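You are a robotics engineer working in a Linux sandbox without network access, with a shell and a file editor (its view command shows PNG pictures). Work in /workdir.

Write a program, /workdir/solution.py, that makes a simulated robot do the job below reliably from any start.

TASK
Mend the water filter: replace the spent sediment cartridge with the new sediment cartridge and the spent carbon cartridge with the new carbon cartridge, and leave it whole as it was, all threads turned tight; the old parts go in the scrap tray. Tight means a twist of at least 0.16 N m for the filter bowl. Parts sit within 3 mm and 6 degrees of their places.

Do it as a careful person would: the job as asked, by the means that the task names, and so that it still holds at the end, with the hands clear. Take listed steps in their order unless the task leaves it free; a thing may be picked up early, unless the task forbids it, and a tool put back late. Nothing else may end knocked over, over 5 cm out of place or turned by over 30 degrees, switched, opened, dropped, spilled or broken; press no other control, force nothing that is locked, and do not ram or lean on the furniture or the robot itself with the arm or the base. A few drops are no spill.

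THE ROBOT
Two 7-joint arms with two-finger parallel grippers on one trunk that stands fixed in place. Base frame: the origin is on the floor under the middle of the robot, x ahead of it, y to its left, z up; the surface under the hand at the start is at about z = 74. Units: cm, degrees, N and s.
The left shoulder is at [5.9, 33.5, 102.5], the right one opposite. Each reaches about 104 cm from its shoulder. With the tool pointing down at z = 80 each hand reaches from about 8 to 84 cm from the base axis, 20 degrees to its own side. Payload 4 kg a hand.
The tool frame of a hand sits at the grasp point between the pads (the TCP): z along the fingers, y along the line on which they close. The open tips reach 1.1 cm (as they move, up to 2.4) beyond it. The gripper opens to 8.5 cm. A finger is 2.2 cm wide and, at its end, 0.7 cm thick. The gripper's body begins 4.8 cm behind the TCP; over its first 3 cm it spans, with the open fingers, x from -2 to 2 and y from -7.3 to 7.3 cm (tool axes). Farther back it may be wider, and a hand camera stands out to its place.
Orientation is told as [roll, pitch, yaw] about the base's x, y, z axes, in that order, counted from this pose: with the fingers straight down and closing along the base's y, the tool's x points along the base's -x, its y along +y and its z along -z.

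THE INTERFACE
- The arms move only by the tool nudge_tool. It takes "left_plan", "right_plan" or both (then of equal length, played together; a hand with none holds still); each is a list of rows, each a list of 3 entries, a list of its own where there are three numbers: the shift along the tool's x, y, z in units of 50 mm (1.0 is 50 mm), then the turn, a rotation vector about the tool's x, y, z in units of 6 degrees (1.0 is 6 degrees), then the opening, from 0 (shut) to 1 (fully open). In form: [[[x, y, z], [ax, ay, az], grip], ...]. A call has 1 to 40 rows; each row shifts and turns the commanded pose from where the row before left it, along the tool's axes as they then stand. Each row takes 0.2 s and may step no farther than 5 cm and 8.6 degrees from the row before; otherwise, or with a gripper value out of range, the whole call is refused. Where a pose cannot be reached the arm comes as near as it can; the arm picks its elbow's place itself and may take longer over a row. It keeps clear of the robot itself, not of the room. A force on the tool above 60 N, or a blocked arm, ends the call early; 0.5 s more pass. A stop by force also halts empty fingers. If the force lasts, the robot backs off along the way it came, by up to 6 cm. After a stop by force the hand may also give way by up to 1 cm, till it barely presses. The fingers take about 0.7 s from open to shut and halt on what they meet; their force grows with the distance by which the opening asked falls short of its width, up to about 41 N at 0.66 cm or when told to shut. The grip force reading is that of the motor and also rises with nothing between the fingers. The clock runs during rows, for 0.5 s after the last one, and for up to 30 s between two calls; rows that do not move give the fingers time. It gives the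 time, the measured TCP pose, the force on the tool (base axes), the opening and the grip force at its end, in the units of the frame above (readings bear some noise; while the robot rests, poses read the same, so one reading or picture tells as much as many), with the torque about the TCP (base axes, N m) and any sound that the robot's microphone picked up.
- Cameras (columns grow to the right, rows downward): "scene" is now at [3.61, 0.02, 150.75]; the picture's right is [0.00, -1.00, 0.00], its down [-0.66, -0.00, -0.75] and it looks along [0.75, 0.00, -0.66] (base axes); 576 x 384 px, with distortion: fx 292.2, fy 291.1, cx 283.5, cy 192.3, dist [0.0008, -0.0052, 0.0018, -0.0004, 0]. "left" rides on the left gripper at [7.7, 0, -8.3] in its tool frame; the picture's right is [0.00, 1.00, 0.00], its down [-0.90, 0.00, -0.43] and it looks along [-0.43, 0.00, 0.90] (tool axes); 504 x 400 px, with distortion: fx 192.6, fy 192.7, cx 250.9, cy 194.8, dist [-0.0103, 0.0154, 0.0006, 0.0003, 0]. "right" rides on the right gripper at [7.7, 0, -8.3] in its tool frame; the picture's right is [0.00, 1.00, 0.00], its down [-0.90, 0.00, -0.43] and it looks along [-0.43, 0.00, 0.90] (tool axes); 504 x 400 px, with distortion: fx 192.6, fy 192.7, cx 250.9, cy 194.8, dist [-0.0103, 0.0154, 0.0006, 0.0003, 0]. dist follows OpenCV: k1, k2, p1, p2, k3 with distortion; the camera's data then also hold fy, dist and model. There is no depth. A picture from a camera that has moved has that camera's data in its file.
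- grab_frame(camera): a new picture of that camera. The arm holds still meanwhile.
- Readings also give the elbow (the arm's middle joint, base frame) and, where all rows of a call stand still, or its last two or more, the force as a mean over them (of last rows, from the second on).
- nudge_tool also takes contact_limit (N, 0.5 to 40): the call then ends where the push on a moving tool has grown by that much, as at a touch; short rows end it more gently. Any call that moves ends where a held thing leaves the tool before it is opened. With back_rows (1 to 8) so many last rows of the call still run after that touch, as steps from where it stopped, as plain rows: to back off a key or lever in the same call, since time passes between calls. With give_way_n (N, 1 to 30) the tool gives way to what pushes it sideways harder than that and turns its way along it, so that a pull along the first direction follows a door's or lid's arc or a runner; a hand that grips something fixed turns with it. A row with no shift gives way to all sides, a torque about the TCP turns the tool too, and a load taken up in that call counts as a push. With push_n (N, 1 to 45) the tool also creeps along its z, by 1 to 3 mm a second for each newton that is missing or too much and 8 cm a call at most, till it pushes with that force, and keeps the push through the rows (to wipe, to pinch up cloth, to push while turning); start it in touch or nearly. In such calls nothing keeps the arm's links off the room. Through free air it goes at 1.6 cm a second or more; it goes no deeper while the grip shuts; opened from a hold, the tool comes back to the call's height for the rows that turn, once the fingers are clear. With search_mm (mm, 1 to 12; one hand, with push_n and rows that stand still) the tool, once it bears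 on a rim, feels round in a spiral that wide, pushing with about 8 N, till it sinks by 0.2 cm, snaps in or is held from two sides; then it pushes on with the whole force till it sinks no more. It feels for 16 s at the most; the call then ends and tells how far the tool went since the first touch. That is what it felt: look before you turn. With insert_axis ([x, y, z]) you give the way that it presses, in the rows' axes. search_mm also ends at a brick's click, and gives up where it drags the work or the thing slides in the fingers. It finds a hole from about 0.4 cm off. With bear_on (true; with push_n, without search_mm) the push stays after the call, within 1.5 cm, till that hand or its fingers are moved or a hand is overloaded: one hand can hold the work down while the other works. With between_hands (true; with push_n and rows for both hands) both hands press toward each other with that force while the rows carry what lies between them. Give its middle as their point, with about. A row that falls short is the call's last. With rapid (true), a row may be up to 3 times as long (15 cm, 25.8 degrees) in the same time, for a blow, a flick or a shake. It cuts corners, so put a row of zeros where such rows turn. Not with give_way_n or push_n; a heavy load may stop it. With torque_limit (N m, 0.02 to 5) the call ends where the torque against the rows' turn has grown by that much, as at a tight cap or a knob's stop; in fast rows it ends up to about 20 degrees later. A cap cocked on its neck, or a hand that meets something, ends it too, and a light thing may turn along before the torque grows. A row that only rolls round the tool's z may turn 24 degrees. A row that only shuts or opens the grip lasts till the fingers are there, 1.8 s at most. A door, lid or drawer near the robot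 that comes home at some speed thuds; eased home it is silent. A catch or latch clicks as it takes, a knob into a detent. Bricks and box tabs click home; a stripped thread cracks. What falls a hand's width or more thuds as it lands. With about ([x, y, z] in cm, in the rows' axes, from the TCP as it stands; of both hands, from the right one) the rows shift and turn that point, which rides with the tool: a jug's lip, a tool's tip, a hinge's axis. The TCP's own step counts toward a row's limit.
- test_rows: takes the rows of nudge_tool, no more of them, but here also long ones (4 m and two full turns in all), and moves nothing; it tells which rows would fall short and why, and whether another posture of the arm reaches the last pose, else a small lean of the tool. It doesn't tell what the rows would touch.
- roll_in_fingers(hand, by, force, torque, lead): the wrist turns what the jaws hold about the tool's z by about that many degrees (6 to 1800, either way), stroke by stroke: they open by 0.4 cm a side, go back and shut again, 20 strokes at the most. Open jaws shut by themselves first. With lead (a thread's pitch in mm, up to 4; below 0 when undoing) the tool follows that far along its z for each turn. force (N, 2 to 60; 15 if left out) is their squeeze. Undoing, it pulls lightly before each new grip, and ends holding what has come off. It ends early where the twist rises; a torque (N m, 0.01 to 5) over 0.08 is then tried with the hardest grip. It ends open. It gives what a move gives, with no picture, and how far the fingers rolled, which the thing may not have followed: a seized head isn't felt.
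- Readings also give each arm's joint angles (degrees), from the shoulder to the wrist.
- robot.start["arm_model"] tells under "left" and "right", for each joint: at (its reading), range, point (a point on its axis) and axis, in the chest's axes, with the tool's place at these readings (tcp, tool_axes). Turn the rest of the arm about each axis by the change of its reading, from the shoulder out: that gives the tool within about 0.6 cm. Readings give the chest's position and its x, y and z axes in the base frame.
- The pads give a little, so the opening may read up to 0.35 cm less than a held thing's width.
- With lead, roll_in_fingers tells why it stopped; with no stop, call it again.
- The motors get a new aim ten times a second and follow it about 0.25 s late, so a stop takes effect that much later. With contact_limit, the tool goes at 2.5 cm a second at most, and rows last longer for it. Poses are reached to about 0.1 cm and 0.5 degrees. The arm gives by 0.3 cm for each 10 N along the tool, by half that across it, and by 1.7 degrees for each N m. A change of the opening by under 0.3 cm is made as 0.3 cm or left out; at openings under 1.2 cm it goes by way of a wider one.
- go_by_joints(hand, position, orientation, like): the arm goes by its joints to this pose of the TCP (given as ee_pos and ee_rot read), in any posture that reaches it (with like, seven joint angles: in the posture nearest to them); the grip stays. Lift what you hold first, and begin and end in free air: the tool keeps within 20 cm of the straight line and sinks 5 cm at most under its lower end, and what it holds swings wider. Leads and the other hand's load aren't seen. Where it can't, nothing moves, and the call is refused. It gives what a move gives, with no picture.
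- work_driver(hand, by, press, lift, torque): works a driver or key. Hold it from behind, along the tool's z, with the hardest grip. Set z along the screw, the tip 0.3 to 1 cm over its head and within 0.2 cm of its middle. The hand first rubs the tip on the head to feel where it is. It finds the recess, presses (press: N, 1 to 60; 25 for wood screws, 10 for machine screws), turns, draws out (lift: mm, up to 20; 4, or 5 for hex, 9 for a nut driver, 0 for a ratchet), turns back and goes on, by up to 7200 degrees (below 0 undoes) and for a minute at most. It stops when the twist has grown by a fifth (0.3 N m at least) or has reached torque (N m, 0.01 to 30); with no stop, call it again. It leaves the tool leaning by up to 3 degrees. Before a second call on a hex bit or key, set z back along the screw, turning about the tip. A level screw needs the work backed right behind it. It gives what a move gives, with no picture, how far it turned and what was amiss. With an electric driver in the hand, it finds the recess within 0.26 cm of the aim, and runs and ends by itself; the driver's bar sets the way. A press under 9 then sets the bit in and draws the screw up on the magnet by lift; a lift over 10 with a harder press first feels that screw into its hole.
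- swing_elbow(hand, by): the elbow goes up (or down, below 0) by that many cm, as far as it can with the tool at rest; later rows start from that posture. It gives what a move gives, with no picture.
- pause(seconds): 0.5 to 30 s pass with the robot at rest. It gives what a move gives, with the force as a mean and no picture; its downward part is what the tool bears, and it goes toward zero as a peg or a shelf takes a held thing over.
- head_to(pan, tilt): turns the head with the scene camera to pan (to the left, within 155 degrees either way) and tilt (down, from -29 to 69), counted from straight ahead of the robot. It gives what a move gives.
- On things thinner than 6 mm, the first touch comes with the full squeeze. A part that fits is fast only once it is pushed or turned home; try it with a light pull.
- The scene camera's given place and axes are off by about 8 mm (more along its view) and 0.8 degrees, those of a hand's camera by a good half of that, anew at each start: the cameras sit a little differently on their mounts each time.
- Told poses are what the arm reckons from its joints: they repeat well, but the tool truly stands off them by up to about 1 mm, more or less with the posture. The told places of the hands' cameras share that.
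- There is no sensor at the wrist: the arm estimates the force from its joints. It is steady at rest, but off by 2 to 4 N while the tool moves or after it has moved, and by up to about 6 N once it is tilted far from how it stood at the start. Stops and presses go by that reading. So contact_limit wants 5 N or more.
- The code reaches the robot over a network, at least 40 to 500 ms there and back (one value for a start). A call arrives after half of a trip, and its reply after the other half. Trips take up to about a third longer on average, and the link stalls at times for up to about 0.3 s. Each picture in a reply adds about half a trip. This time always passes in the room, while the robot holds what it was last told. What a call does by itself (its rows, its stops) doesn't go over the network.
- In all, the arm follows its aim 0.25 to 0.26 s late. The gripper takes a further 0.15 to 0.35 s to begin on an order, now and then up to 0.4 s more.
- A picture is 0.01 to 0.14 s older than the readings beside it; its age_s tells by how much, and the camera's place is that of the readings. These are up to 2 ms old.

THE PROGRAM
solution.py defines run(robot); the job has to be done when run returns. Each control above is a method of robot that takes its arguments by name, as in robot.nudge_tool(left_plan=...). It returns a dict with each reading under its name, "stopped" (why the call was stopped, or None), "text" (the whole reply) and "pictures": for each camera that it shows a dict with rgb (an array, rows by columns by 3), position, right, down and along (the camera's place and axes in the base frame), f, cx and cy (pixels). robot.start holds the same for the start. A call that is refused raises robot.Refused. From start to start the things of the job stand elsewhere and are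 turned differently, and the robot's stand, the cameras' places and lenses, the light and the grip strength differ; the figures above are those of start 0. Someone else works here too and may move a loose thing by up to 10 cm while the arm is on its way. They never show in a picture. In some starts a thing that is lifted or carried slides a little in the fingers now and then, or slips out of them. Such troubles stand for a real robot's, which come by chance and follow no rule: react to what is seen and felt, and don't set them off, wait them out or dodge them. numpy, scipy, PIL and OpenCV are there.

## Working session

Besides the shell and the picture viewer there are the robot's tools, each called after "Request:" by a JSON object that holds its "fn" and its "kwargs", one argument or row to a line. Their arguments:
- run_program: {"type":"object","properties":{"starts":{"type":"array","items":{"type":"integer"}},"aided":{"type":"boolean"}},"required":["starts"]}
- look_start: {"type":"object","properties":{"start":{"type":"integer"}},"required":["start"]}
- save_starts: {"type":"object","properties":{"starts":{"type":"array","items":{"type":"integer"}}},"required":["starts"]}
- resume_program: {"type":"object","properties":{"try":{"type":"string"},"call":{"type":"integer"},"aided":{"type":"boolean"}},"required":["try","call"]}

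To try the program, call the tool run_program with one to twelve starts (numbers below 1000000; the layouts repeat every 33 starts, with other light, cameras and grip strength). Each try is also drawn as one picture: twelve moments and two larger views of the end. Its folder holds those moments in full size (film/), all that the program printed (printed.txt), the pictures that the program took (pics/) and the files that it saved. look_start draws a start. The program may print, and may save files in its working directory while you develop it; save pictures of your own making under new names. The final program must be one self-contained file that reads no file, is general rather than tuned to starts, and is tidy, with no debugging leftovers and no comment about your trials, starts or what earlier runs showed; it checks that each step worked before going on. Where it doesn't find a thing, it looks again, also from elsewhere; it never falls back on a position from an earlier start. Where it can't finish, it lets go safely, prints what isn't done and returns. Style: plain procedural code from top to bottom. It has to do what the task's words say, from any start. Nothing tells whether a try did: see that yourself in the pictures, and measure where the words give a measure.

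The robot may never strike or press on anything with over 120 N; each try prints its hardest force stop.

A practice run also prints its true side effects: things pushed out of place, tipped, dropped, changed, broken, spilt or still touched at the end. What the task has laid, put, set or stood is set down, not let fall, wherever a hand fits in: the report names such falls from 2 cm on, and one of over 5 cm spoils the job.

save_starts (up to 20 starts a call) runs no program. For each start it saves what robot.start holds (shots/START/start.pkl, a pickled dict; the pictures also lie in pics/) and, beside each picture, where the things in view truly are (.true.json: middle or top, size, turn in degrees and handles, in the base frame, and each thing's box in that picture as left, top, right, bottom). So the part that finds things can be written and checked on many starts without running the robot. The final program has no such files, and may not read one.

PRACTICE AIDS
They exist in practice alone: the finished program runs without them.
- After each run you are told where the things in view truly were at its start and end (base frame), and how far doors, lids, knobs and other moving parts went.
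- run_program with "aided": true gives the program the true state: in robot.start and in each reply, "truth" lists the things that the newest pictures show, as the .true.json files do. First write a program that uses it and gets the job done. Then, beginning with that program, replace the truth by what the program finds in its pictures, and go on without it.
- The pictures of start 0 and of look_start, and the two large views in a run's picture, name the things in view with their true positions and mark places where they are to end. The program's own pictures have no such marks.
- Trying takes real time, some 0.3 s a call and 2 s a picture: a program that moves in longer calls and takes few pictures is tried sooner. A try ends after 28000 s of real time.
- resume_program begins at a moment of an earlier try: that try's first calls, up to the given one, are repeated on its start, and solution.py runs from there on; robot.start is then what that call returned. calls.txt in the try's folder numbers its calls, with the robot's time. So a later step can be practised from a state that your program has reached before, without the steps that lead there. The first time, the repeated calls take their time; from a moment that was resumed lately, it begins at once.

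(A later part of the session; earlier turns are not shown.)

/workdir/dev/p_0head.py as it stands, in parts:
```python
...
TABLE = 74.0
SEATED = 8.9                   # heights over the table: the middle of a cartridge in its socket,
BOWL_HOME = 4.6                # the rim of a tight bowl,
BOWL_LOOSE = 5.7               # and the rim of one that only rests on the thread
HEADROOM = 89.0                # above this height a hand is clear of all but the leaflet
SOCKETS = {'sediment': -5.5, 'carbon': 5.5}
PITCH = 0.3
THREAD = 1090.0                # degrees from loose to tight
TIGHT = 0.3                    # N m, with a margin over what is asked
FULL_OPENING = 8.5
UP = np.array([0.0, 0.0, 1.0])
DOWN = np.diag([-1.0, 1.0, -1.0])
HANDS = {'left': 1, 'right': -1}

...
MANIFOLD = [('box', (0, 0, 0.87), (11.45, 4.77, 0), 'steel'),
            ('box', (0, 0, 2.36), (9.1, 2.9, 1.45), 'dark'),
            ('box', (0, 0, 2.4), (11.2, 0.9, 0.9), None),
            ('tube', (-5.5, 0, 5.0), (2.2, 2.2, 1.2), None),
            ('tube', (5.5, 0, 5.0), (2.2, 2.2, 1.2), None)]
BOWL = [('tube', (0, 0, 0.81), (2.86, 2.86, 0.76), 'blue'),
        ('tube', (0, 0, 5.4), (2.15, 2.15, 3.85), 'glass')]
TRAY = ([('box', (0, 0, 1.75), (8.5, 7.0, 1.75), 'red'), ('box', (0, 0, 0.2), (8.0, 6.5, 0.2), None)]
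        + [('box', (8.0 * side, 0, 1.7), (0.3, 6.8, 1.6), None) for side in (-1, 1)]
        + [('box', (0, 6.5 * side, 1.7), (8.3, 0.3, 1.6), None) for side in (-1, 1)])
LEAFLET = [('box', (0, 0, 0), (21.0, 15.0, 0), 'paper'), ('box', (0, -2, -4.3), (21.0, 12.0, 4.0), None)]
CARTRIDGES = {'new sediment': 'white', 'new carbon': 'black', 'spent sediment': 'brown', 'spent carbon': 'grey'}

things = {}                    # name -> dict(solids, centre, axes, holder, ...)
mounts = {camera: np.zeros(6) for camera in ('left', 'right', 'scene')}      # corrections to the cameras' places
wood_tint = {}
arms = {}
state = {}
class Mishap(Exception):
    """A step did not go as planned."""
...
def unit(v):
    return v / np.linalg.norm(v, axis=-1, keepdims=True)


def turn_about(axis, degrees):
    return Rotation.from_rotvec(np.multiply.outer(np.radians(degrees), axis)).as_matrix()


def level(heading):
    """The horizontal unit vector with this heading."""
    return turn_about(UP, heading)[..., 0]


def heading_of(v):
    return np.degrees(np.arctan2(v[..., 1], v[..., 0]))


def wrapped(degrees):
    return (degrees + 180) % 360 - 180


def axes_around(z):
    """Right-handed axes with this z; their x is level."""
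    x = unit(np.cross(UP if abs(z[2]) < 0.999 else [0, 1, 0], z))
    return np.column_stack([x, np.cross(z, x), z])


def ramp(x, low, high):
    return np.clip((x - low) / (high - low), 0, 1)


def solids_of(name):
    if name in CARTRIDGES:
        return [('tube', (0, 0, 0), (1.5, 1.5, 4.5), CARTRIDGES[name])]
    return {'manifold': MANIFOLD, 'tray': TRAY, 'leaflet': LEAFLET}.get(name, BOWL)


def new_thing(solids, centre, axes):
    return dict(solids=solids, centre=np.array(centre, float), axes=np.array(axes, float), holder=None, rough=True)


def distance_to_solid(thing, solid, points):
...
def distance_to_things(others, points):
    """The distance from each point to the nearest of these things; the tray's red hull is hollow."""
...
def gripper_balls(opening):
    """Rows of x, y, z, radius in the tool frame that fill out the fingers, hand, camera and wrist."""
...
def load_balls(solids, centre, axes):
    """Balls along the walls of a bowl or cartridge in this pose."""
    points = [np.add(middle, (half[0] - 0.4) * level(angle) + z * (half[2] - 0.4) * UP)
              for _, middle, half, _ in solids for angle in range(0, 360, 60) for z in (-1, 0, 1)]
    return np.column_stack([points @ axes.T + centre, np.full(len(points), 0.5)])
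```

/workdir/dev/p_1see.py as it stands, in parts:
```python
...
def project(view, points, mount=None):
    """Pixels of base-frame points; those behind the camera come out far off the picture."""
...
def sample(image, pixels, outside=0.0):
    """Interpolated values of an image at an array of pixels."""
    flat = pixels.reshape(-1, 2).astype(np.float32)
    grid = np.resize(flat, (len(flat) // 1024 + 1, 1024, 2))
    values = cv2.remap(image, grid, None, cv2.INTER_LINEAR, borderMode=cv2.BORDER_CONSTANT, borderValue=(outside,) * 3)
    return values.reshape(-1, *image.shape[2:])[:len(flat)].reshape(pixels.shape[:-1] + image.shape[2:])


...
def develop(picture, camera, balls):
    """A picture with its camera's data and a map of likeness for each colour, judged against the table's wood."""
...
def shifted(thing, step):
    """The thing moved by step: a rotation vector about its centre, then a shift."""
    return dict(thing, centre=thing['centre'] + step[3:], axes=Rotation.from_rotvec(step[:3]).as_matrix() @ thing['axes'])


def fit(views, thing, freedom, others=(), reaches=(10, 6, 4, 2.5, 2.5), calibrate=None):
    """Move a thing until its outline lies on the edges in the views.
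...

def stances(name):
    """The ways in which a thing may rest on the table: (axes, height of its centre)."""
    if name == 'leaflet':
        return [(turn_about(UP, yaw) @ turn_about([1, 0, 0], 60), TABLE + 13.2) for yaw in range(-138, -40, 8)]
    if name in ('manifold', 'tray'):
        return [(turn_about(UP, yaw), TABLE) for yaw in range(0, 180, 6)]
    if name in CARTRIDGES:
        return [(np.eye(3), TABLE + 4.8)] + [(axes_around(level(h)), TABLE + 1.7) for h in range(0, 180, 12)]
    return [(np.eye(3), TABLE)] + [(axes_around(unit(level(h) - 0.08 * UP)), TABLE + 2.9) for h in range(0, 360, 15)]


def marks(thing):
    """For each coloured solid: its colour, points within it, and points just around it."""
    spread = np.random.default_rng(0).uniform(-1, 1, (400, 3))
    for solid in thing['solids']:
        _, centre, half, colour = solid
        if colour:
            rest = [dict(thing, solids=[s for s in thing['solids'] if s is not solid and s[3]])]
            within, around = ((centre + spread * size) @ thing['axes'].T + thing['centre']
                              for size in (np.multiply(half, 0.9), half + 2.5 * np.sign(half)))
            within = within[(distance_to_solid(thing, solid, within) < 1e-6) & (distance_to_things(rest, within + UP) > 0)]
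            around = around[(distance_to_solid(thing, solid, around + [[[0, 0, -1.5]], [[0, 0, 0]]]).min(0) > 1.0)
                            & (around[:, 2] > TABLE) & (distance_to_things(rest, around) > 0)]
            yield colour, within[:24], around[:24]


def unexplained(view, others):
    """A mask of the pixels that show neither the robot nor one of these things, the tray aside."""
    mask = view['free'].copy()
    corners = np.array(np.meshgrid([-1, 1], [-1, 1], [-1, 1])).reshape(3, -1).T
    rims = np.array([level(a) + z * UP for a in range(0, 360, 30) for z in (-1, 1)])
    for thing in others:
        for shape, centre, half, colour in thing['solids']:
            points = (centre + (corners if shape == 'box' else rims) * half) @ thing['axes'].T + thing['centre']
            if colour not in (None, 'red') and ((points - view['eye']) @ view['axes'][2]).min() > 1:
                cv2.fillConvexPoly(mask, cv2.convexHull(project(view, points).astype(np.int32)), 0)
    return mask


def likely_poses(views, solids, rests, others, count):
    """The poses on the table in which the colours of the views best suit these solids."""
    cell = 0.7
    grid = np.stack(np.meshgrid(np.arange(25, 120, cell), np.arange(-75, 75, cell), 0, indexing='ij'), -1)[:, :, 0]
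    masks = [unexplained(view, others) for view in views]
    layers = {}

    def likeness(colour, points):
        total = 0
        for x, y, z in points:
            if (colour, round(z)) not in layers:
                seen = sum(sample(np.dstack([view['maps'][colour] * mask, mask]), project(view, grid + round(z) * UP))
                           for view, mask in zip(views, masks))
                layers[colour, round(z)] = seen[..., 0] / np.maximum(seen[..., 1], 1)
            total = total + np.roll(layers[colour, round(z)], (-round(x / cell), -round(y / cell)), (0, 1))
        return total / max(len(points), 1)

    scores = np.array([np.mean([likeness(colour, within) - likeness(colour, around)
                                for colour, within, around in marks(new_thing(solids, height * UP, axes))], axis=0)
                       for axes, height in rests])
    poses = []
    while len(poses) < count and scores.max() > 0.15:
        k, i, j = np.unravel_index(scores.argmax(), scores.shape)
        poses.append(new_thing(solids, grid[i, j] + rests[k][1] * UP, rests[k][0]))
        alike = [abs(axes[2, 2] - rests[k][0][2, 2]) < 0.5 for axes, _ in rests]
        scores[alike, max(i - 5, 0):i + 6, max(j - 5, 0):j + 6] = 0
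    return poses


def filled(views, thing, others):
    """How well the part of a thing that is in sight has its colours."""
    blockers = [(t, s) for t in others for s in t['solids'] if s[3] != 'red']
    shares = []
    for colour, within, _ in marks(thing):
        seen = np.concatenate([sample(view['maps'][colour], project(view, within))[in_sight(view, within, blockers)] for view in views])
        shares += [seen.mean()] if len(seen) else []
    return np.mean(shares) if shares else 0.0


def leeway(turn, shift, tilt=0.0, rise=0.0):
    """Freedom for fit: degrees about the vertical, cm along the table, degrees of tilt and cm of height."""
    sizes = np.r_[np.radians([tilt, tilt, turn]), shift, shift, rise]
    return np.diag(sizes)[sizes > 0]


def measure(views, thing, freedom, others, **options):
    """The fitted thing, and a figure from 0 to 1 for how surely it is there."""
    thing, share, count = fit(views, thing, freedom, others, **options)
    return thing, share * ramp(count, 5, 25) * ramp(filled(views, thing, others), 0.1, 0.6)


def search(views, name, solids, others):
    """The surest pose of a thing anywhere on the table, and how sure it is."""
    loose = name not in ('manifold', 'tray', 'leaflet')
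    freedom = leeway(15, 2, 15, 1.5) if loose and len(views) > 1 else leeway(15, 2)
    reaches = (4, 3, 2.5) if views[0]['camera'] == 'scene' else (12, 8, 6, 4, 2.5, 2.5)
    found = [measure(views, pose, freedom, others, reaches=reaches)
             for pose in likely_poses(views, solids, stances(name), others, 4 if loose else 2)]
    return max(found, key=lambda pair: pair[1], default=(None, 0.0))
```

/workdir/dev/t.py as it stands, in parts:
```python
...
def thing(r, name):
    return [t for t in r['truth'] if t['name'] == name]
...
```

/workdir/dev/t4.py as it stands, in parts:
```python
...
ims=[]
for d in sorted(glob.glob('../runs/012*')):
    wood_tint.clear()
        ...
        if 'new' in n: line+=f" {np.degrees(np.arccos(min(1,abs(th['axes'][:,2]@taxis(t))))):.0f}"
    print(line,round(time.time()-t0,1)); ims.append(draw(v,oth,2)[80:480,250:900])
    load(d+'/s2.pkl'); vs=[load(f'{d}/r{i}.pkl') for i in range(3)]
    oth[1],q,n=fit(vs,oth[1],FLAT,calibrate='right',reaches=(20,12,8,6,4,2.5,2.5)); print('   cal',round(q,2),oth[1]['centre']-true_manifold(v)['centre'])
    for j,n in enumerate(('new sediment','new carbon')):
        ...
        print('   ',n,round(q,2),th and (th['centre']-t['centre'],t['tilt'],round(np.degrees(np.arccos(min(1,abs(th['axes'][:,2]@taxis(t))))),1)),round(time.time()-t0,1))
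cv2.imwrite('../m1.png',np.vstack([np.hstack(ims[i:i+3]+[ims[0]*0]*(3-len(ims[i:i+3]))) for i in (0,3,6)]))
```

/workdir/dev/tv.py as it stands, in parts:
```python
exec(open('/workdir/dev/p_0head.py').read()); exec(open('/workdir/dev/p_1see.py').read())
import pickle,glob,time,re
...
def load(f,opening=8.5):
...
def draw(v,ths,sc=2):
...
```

View /workdir/m1.png

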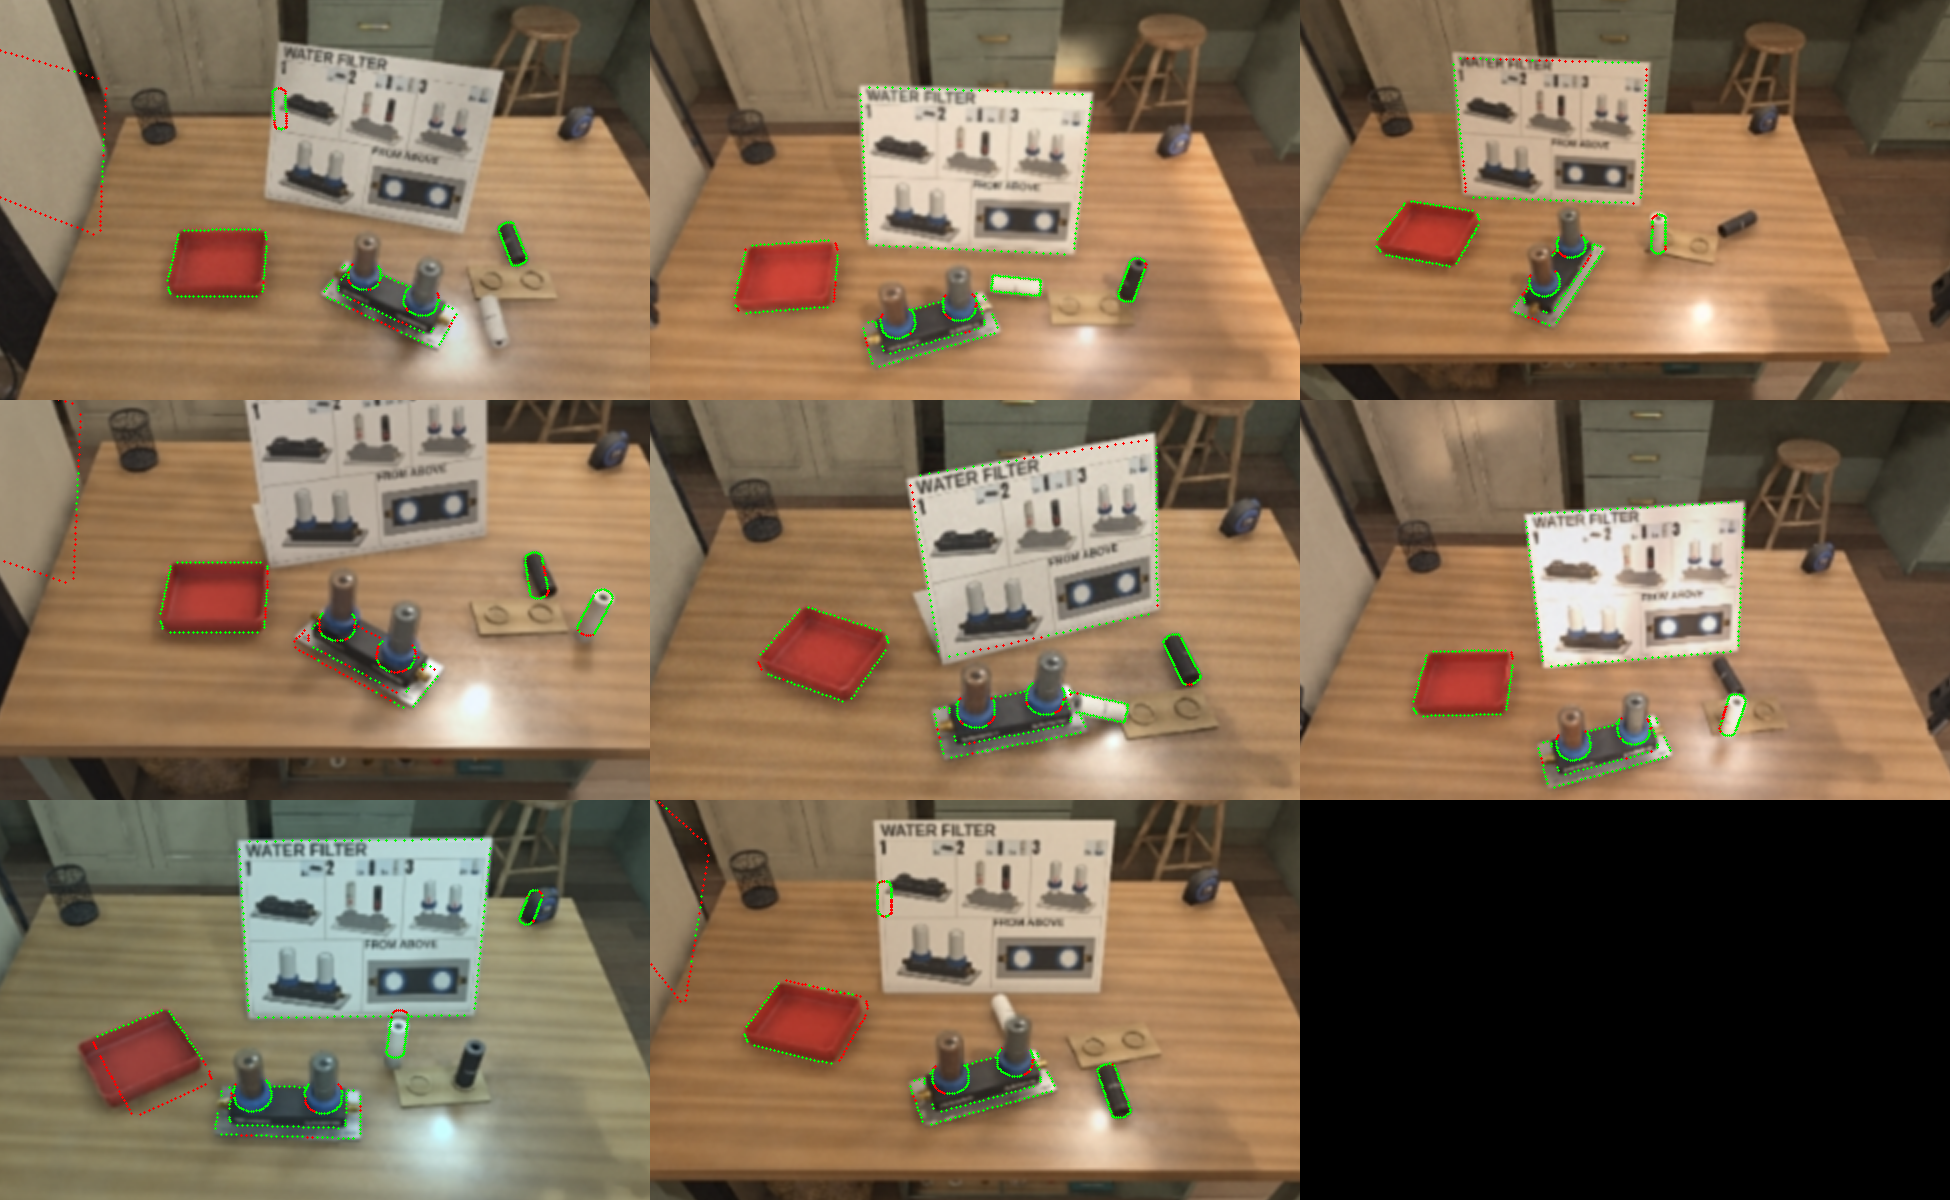

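```bash
cd /workdir/dev; python3 - <<'E'
s=open('p_1see.py').read()
a=s.index('def marks(thing)'); b=s.index('def unexplained')
s=s[:a]+'''def marks(thing):
    """For each coloured solid: its colour, points within it, and points just around it."""
    spread = np.random.default_rng(0).uniform(-1, 1, (600, 3))
    for solid in thing['solids']:
        _, centre, half, colour = solid
        if colour:
            rest = [dict(thing, solids=[s for s in thing['solids'] if s is not solid and s[3]])]
            within, around = ((centre + spread * size) @ thing['axes'].T + thing['centre']
                              for size in (np.multiply(half, 0.95), half + 2.5 * np.sign(half)))
            within = within[(distance_to_solid(thing, solid, within) < 1e-6) & (distance_to_things(rest, within + UP) > 0)]
            around = around[(distance_to_solid(thing, solid, np.array([around, around - 1.5 * UP])).min(0) > 1.0)
                            & (around[:, 2] > TABLE) & (distance_to_things(rest, around) > 0)]
            count = 24 if max(half) < 8 else 60
            yield colour, within[:count], around[:count]


'''+s[b:]
a=s.index('def likely_poses'); b=s.index('def filled')
s=s[:a]+'''def likely_poses(views, solids, rests, others, count):
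    """The poses on the table that best suit the colours in the views, with their scores."""
    cell = 0.7
    grid = np.stack(np.meshgrid(np.arange(22, 118, cell), np.arange(-75, 75, cell), 0, indexing='ij'), -1)[:, :, 0]
    masks = [unexplained(view, others) for view in views]
    layers = {}

    def likeness(colour, points):
        total = 0
        for x, y, z in points:
            if (colour, round(z)) not in layers:
                seen = sum(sample(np.dstack([view['maps'][colour] * mask, mask]), project(view, grid + round(z) * UP))
                           for view, mask in zip(views, masks))
                layers[colour, round(z)] = seen[..., 0] / np.maximum(seen[..., 1], 1)
            total = total + np.roll(layers[colour, round(z)], (-round(x / cell), -round(y / cell)), (0, 1))
        return total / max(len(points), 1)

    scores = np.array([np.mean([likeness(colour, within) * (0.6 + 0.4 * likeness('wood', around)) - 0.7 * likeness(colour, around)
                                for colour, within, around in marks(new_thing(solids, height * UP, axes))], axis=0)
                       for axes, height in rests])
    scores *= (grid[..., 0] > 35) & (np.abs(grid[..., 1]) < 55) & (np.hypot(grid[..., 0], grid[..., 1]) < 104)
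    poses = []
    while len(poses) < count and scores.max() > 0.08:
        k, i, j = np.unravel_index(scores.argmax(), scores.shape)
        poses.append((new_thing(solids, grid[i, j] + rests[k][1] * UP, rests[k][0]), scores.max()))
        alike = [np.abs(axes.T @ rests[k][0]).diagonal().min() > 0.75 for axes, _ in rests]
        scores[alike, max(i - 5, 0):i + 6, max(j - 5, 0):j + 6] = 0
    return poses


'''+s[b:]
a=s.index('def search')
s=s[:a]+'''def search(views, name, solids, others):
    """The likeliest pose of a thing anywhere on the table, and how sure it is."""
    loose = name not in FURNITURE
    freedom = leeway(15, 2, 15, 1.5) if loose and len(views) > 1 else leeway(15, 2, 0, 0.3)
    reaches = (4, 3, 2.5) if views[0]['camera'] == 'scene' else (12, 8, 6, 4, 2.5, 2.5)
    found = [measure(views, pose, freedom, others, reaches=reaches) + (score,)
             for pose, score in likely_poses(views, solids, stances(name), others, 5)]
    return max(found, key=lambda entry: entry[1] * entry[2] ** 0.5, default=(None, 0.0))[:2]
'''
open('p_1see.py','w').write(s)
s=open('p_0head.py').read()
s=s.replace("CARTRIDGES = {","FURNITURE = {'leaflet': LEAFLET, 'manifold': MANIFOLD, 'tray': TRAY}\nCARTRIDGES = {").replace("return {'manifold': MANIFOLD, 'tray': TRAY, 'leaflet': LEAFLET}.get(name, BOWL)","return FURNITURE.get(name, BOWL)")
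open('p_0head.py','w').write(s)
s=open('t4.py').read()
s=s.replace("; ims.append(draw(v,oth,2)[80:480,250:900])","").replace("round(time.time()-t0,1))\ncv2","round(time.time()-t0,1))\n        if q<0.85 or np.linalg.norm(th['centre']-t['centre'])>.4 or t['tilt']==62: ims.append(np.hstack([draw(x,[th] if th else [],1) for x in vs]))\ncv2")
s=s[:s.index('cv2.imwrite')]+"ims+=[ims[0]*0]*(len(ims)%2)\ncv2.imwrite('../m1.png',np.vstack([np.hstack(ims[i:i+2]) for i in range(0,len(ims),2)]))\n"
open('t4.py','w').write(s)
E
python3 t4.py
```

```text
start10 | leaflet 1.00 | manifold 0.56 [0.5 0.1] | tray 0.99 [1.3 0.6] | new sediment 0.88 [ 2.4 -0.6] 1 | new carbon 1.00 [ 1.2 -0.4] 0 1.3
   cal 0.92 [-0.11 -0.14  0.04]
    new sediment 0.83 (array([ 0.09, -0.09,  0.13]), 90, np.float64(0.5)) 0.4
    new carbon 0.91 (array([ 0.03,  0.05, -0.11]), 90, np.float64(1.0)) 0.4
start15 | leaflet 1.00 | manifold 0.69 [-0.2 -1.5] | tray 0.90 [ 0.2 -1.7] | new sediment 1.00 [-0.  -1.6] 0 | new carbon 0.97 [ 3.  -3.3] 90 1.3
   cal 0.92 [ 0.05 -0.03  0.1 ]
    new sediment 1.0 (array([ 0.09, -0.13,  0.31]), 90, np.float64(1.7)) 0.4
    new carbon 0.98 (array([ 0.05, -0.09,  0.21]), 0, np.float64(0.3)) 0.3
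start16 | leaflet 0.99 | manifold 0.82 [0.  1.6] | tray 1.00 [0.5 2.6] | new sediment 0.87 [3.9 0.6] 90 | new carbon 0.97 [-0.   1.7] 1 1.3
   cal 0.93 [ 0.06 -0.11  0.12]
    new sediment 0.75 (array([ 0.04, -0.14,  0.31]), 0, np.float64(1.0)) 0.4
    new carbon 0.97 (array([ 0.08, -0.08,  0.1 ]), 90, np.float64(0.7)) 0.4
start18 | leaflet 0.84 | manifold 0.48 [2.3 1.1] | tray 0.90 [4.6 0.6] | new sediment 0.90 [ 7.5 -2.7] 90 | new carbon 0.83 [3.7 0.5] 12 1.3
   cal 0.91 [-0.   -0.13  0.01]
    new sediment 0.86 (array([-0.02, -0.21,  0.11]), 0, np.float64(0.5)) 0.4
    new carbon 0.82 (array([-0.1 , -0.29, -0.01]), 90, np.float64(0.3)) 0.4
start28 | leaflet 1.00 | manifold 0.84 [-0.   0.1] | tray 0.99 [0.7 0.7] | new sediment 0.91 [ 1.7 -0.4] 29 | new carbon 0.95 [ 0.1 -0.2] 1 1.3
   cal 0.94 [-0.05 -0.    0.27]
    new sediment 0.88 (array([-0.13, -0.01,  0.2 ]), 62, np.float64(17.1)) 0.4
    new carbon 0.97 (array([-0.1 ,  0.01,  0.27]), 90, np.float64(0.8)) 0.3
start29 | leaflet 1.00 | manifold 0.80 [-0.9  1.3] | tray 0.95 [-0.1  1.5] | new sediment 0.80 [-0.6  1.1] 0 | new carbon 0.96 [-1.6  1.5] 0 1.3
   cal 0.93 [0.06 0.04 0.03]
    new sediment 0.9 (array([0.17, 0.01, 0.26]), 0, np.float64(0.5)) 0.4
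    new carbon 0.96 (array([ 0.09, -0.02,  0.15]), 90, np.float64(0.7)) 0.4
start31 | leaflet 0.99 | manifold 0.71 [ 0.6 -0.3] | tray 0.97 [ 1.2 -0.1] | new sediment 0.87 [ 3.8 -1. ] 90 | new carbon 0.87 [ 1.2 -0.5] 0 1.3
   cal 0.94 [ 0.08  0.08 -0.03]
    new sediment 0.89 (array([0.1 , 0.06, 0.09]), 0, np.float64(0.6)) 0.4
    new carbon 0.86 (array([ 0.16,  0.05, -0.02]), 0, np.float64(1.6)) 0.4
_start5 | leaflet 0.99 | manifold 0.80 [-1.5 -0.4] | tray 0.64 [-1.4 -1.2] | new sediment 1.00 [-2.2 -0.4] 2 | new carbon 0.98 [-1.6 -0.2] 0 1.3
   cal 0.9 [-0.02 -0.21 -0.04]
    new sediment 0.91 (array([-0.05, -0.08, -0.01]), 90, np.float64(1.6)) 0.4
    new carbon 0.98 (array([ 0.  , -0.16, -0.04]), 90, np.float64(1.5)) 0.4
```

View /workdir/m1.png

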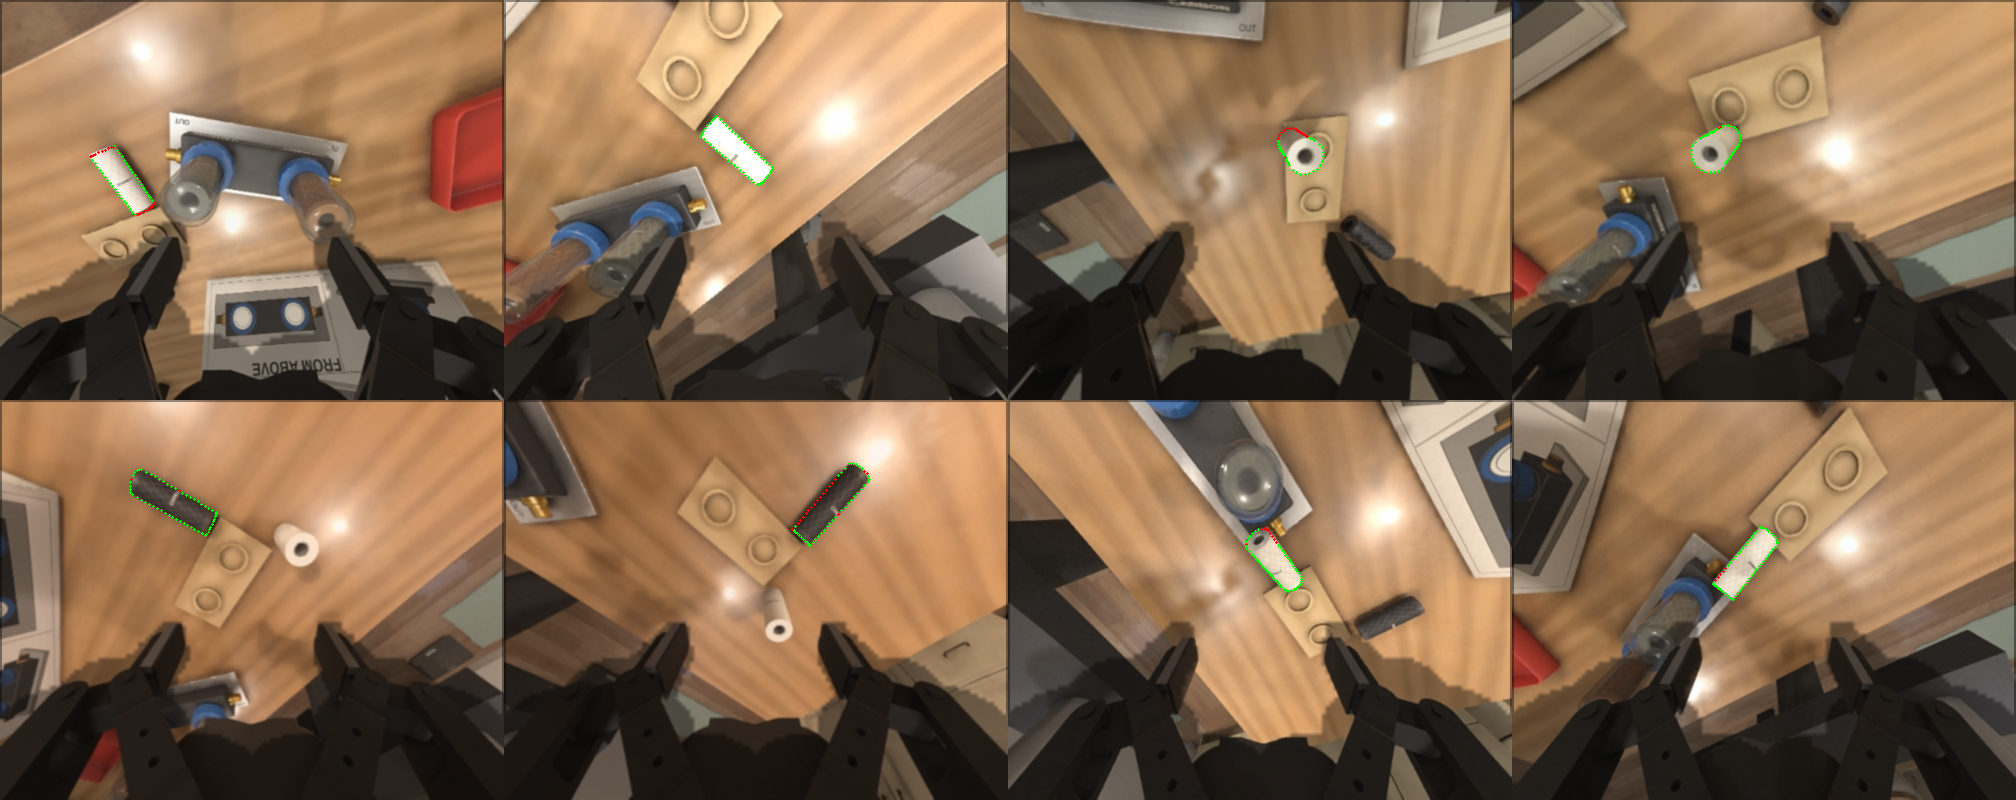

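```bash
cd /workdir/dev; python3 - <<'E'
s=open('p_1see.py').read()
a=s.index('def stances'); b=s.index('def marks')
s=s[:a]+'''def stances(name):
    """The ways in which a thing may rest on the table: (axes, height of its centre)."""
    if name in FURNITURE:
        return [(turn_about(UP, turn) @ things[name]['axes'], things[name]['centre'][2]) for turn in range(-90, 90, 6)]
    if name in CARTRIDGES:
        return [(np.eye(3), TABLE + 4.8)] + [(axes_around(level(h)), TABLE + 1.7) for h in range(0, 180, 12)]
    return [(np.eye(3), TABLE)] + [(axes_around(unit(level(h) - 0.08 * UP)), TABLE + 2.9) for h in range(0, 360, 15)]


'''+s[b:]
a=s.index('def measure')
s=s[:a]+'''def model_of(name):
    """A thing as it is to be fitted: the manifold includes what is in its sockets."""
    parts = [(shape, centre + part['local'][0], half, colour if colour == 'blue' else None)
             for part in things.values() if part['holder'] == name for shape, centre, half, colour in part['solids']]
    return dict(things[name], solids=things[name]['solids'] + parts)


def all_but(name):
    return [thing for other, thing in things.items() if name not in (other, thing['holder'])]


def measure(views, name, guess, freedom, **options):
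    """The guess fitted to the views, and a figure from 0 to 1 for how surely the thing is there."""
    options.setdefault('reaches', (4, 3, 2.5) if views[0]['camera'] == 'scene' else (12, 8, 6, 4, 2.5, 2.5))
    others = [thing for thing in all_but(name) if np.linalg.norm(thing['centre'] - guess['centre']) < 45]
    found, share, count = fit(views, guess, freedom, others, **options)
    return found, share * ramp(count, 5, 25) * ramp(filled(views, found, others), 0.1, 0.6)


def search(views, name):
    """The likeliest pose of a thing anywhere on the table, and how sure it is."""
    freedom = leeway(15, 2) if name in FURNITURE else leeway(15, 2, 15, 1.5) if len(views) > 1 else leeway(15, 2, 0, 0.5)
    found = [measure(views, name, guess, freedom) + (score,)
             for guess, score in likely_poses(views, model_of(name)['solids'], stances(name), all_but(name), 5)]
    return max(found, key=lambda entry: entry[1] * entry[2] ** 0.5, default=(None, 0.0))[:2]


def free_room(view):
    """Points on the table, and how far each is from anything that is not plain wood."""
    cell = 0.5
    grid = np.stack(np.meshgrid(np.arange(28, 90, cell), np.arange(-55, 55, cell), TABLE, indexing='ij'), -1)[:, :, 0]
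    pixels = project(view, grid)
    tone = np.log(sample(view['rgb'], pixels) + 4)
    contrast = np.abs(tone - cv2.GaussianBlur(tone, (0, 0), 2)).max(-1)
    plain = (sample(view['maps']['wood'] * view['free'], pixels) > 0.4) & (contrast < 0.07)
    plain = cv2.medianBlur(np.pad(plain[2:-2, 2:-2], 2).astype(np.uint8), 3) * (contrast < 0.12).astype(np.uint8)
    return grid[::4, ::4].reshape(-1, 3), cv2.distanceTransform(plain, cv2.DIST_L2, 5)[::4, ::4].ravel() * cell


'''
open('p_1see.py','w').write(s)
E
cat > p_2arm.py <<'E'
# ---------------------------------------------------------------- what is where

def reading(hand, what):
    return state['readings'][f'{hand}_{what}']


def pose(holder):
    """The place and axes of a hand's TCP, or of a thing."""
    if holder in HANDS:
        return np.array(reading(holder, 'ee_pos'), float), Rotation.from_euler('xyz', reading(holder, 'ee_rot'), degrees=True).as_matrix() @ DOWN
    return things[holder]['centre'], things[holder]['axes']


def load_of(hand):
    return next((name for name, thing in things.items() if thing['holder'] == hand), None)


def follow_holders():
    for thing in things.values():
        if thing['holder']:
            place, axes = pose(thing['holder'])
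            thing['centre'], thing['axes'] = place + axes @ thing['local'][0], axes @ thing['local'][1]


def believe(name, found, rough=False):
    """Take over a measured pose."""
    thing = things[name]
    thing.update(centre=found['centre'], axes=found['axes'], rough=rough)
    if thing['holder']:
        place, axes = pose(thing['holder'])
        thing['local'] = (found['centre'] - place) @ axes, axes.T @ found['axes']
    elif name in CARTRIDGES and abs(thing['axes'][2, 2]) < 0.07 and thing['centre'][2] < TABLE + 1.85 and not in_tray(name):
        thing.update(centre=np.r_[thing['centre'][:2], TABLE + 1.5], axes=axes_around(level(heading_of(thing['axes'][:, 2]))))
    follow_holders()


def in_socket(name, height=None):
    """A part as it stands when it has just been put into or onto its socket."""
    place, axes = pose('manifold')
    height = height or (SEATED if name in CARTRIDGES else BOWL_LOOSE)
    return new_thing(solids_of(name), place + axes @ [SOCKETS[kind_of(name)], 0, height], axes)


def mount(name, height=None):
    things[name]['holder'] = 'manifold'
    believe(name, in_socket(name, height))


def mounted(name):
    return things[name]['holder'] == 'manifold'


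def in_tray(name):
    place, axes = pose('tray')
    return not things[name]['holder'] and (np.abs((things[name]['centre'] - place) @ axes) < [7.5, 6.0, 5.5]).all()


def kind_of(name):
    return next(kind for kind in SOCKETS if kind in name)


def balls_of(hand, opening=None):
    """The balls of a hand and its load, in the tool frame."""
    balls = gripper_balls(reading(hand, 'grip_width') if opening is None else opening)
    name = load_of(hand)
    return np.vstack([balls, load_balls(things[name]['solids'], *things[name]['local'])]) if name else balls


def placed(balls, places, axes):
    return places[..., None, :] + balls[:, :3] @ np.swapaxes(axes, -1, -2)


def clearance(balls, places, axes, others):
    """For each tool pose, the least gap between the balls and the things."""
    return (distance_to_things(others, placed(balls, places, axes)) - balls[:, 3]).min(-1)


def lowest(balls, places, axes):
    return (placed(balls, places, axes)[..., 2] - balls[:, 3]).min(-1)


# ---------------------------------------------------------------- moving

def command(control, **arguments):
    robot = state['robot']
    try:
        reply = getattr(robot, control)(**arguments)
    except robot.Refused as refusal:
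        raise Mishap(f'{control} was refused: {refusal}')
    if 'left_ee_pos' in reply:
        state['readings'] = reply
        follow_holders()
        for hand in HANDS:
            name = load_of(hand)
            if name and reading(hand, 'grip_width') < 1.5:
                things[name].update(holder=None, rough=True, centre=np.r_[things[name]['centre'][:2], TABLE + 1.5])
                raise Mishap(f'the {name} slipped out of the fingers')
    return reply


def look(camera):
    picture = command('grab_frame', camera=camera)['pictures'][camera]
    balls = [(gripper_balls(reading(hand, 'grip_width')), hand) for hand in HANDS]
    return develop(picture, camera, np.vstack([np.column_stack([placed(b, *pose(hand)), b[:, 3]]) for b, hand in balls]))


def row(hand, shift=(0, 0, 0), turn=(0, 0, 0)):
    return [[float(v) / 5 for v in shift], [float(v) / 6 for v in turn], arms[hand]['opening'] / FULL_OPENING]


def rows_through(hand, poses, stride=4.5, swing=8.0):
    """Rows from the present pose through these poses."""
    place, axes = pose(hand)
    rows = []
    for next_place, next_axes in poses:
        turn = Rotation.from_matrix(axes.T @ next_axes).as_rotvec()
        count = int(max(np.linalg.norm(next_place - place) / stride, np.degrees(np.linalg.norm(turn)) / swing)) + 1
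        rows += [row(hand, (next_place - place) @ axes @ Rotation.from_rotvec(turn * k / count).as_matrix() / count,
                     np.degrees(turn) / count) for k in range(count)]
        place, axes = next_place, next_axes
    return rows


def play(hand, rows, **limits):
    """Play rows; True if one of the limits stopped them."""
    for first in range(0, len(rows), 40):
        reply = command('nudge_tool', **{f'{hand}_plan': rows[first:first + 40]}, **limits)
        if reply['stopped'] and limits:
            return True
        if reply['stopped'] or 'out of reach' in reply['text']:
            raise Mishap(f"the {hand} arm did not get through: {reply['stopped'] or 'out of reach'}")
    return False


def within_reach(hand, rows):
    return 'fall short' not in command('test_rows', **{f'{hand}_plan': rows})['text']


def set_opening(hand, opening):
    arms[hand]['opening'] = min(float(opening), FULL_OPENING)
    play(hand, [row(hand)] * 2)


def settle_at(hand, place, axes):
    """Go to a nearby pose in free air, and make up for what the first move leaves."""
    for _ in range(3):
        now, now_axes = pose(hand)
        if np.linalg.norm(now - place) < 0.07 and np.abs(now_axes - axes).max() < 0.008:
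            return
        play(hand, rows_through(hand, [(place, axes)], 2.0))


def feel_way(hand, place, axes, beyond=0.0):
    """Go straight to a place, or that far beyond it, unless something is touched twice at the same spot.

    Returns how far short of the place the tool stands.
    """
    way = unit(place - pose(hand)[0] + 1e-9)
    touched_at = None
    for _ in range(4):
        slow = min(1.2 if beyond else 0.3, (place - pose(hand)[0]) @ way)
        stops = np.linspace(-slow, beyond, int(max(slow + beyond, 0) / 0.16) + 2)
        stopped = play(hand, rows_through(hand, [(place + stop * way, axes) for stop in stops]), contact_limit=6)
        short = (place - pose(hand)[0]) @ way
        if not stopped or short < 0.25 or touched_at is not None and abs(short - touched_at) < 0.35:
            break
        touched_at = short
        play(hand, rows_through(hand, [(pose(hand)[0] - 0.6 * way, axes)]))
    return short


def wrist_offset(hand, places, axes):
    return places - arms[hand]['lengths'][2] * axes[..., 2] - arms[hand]['shoulder']


def posture(hand, places, axes):
    """With the elbow up: the wrist's distance from the shoulder, its bend, and its roll about the tool's z."""
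    upper, fore, _ = arms[hand]['lengths']
    offset = wrist_offset(hand, places, axes)
    span, out = np.linalg.norm(offset, axis=-1), unit(offset)
    dip = np.arccos(np.clip((span ** 2 + fore ** 2 - upper ** 2) / (2 * span * fore), -1, 1))[..., None]
    forearm = np.einsum('...i,...ij->...j', out * np.cos(dip) + unit(out * out[..., 2:] - UP) * np.sin(dip), axes)
    return span, np.degrees(np.arccos(np.clip(forearm[..., 2], -1, 1))), -heading_of(forearm)


def wrist_roll(hand):
    return reading(hand, 'joint angles')[6] * arms[hand]['roll_sign']


def rolls_along(hand, places, axes):
    """The wrist's roll to be expected along a path that starts at the present pose."""
    rolls = np.degrees(np.unwrap(np.radians(posture(hand, places, axes)[2])))
    return wrist_roll(hand) + rolls - rolls[0]


def room_to_rise(hand, places, axes, ways):
    """How far the tool can go along these ways before the arm is stretched out."""
    offset = wrist_offset(hand, places, axes)
    ahead = (offset * ways).sum(-1)
    return np.sqrt(np.maximum(ahead ** 2 + MAX_SPAN ** 2 - (offset ** 2).sum(-1), 0)) - ahead


def way_out(axes):
    """The steepest way up that keeps to the plane between the fingers."""
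    return unit(UP - axes[..., 1] * axes[..., 2:, 1])


def rise(hand):
    """Take the hand and its load straight up from among the things."""
    place, axes = pose(hand)
    way = way_out(axes)
    height = min(HEADROOM - lowest(balls_of(hand), place, axes), room_to_rise(hand, place, axes, way))
    if height > 0.7:
        play(hand, rows_through(hand, [(place + 1.5 * way * min(height / 3, 1), axes), (place + height * way, axes)], 2.0))


def lean_and_spin(axes):
    """A tool's orientation as a rotation vector that leans it, and its yaw before that."""
    lean = unit(np.cross(-UP, axes[:, 2]) + 1e-12) * np.arccos(np.clip(-axes[2, 2], -1, 1))
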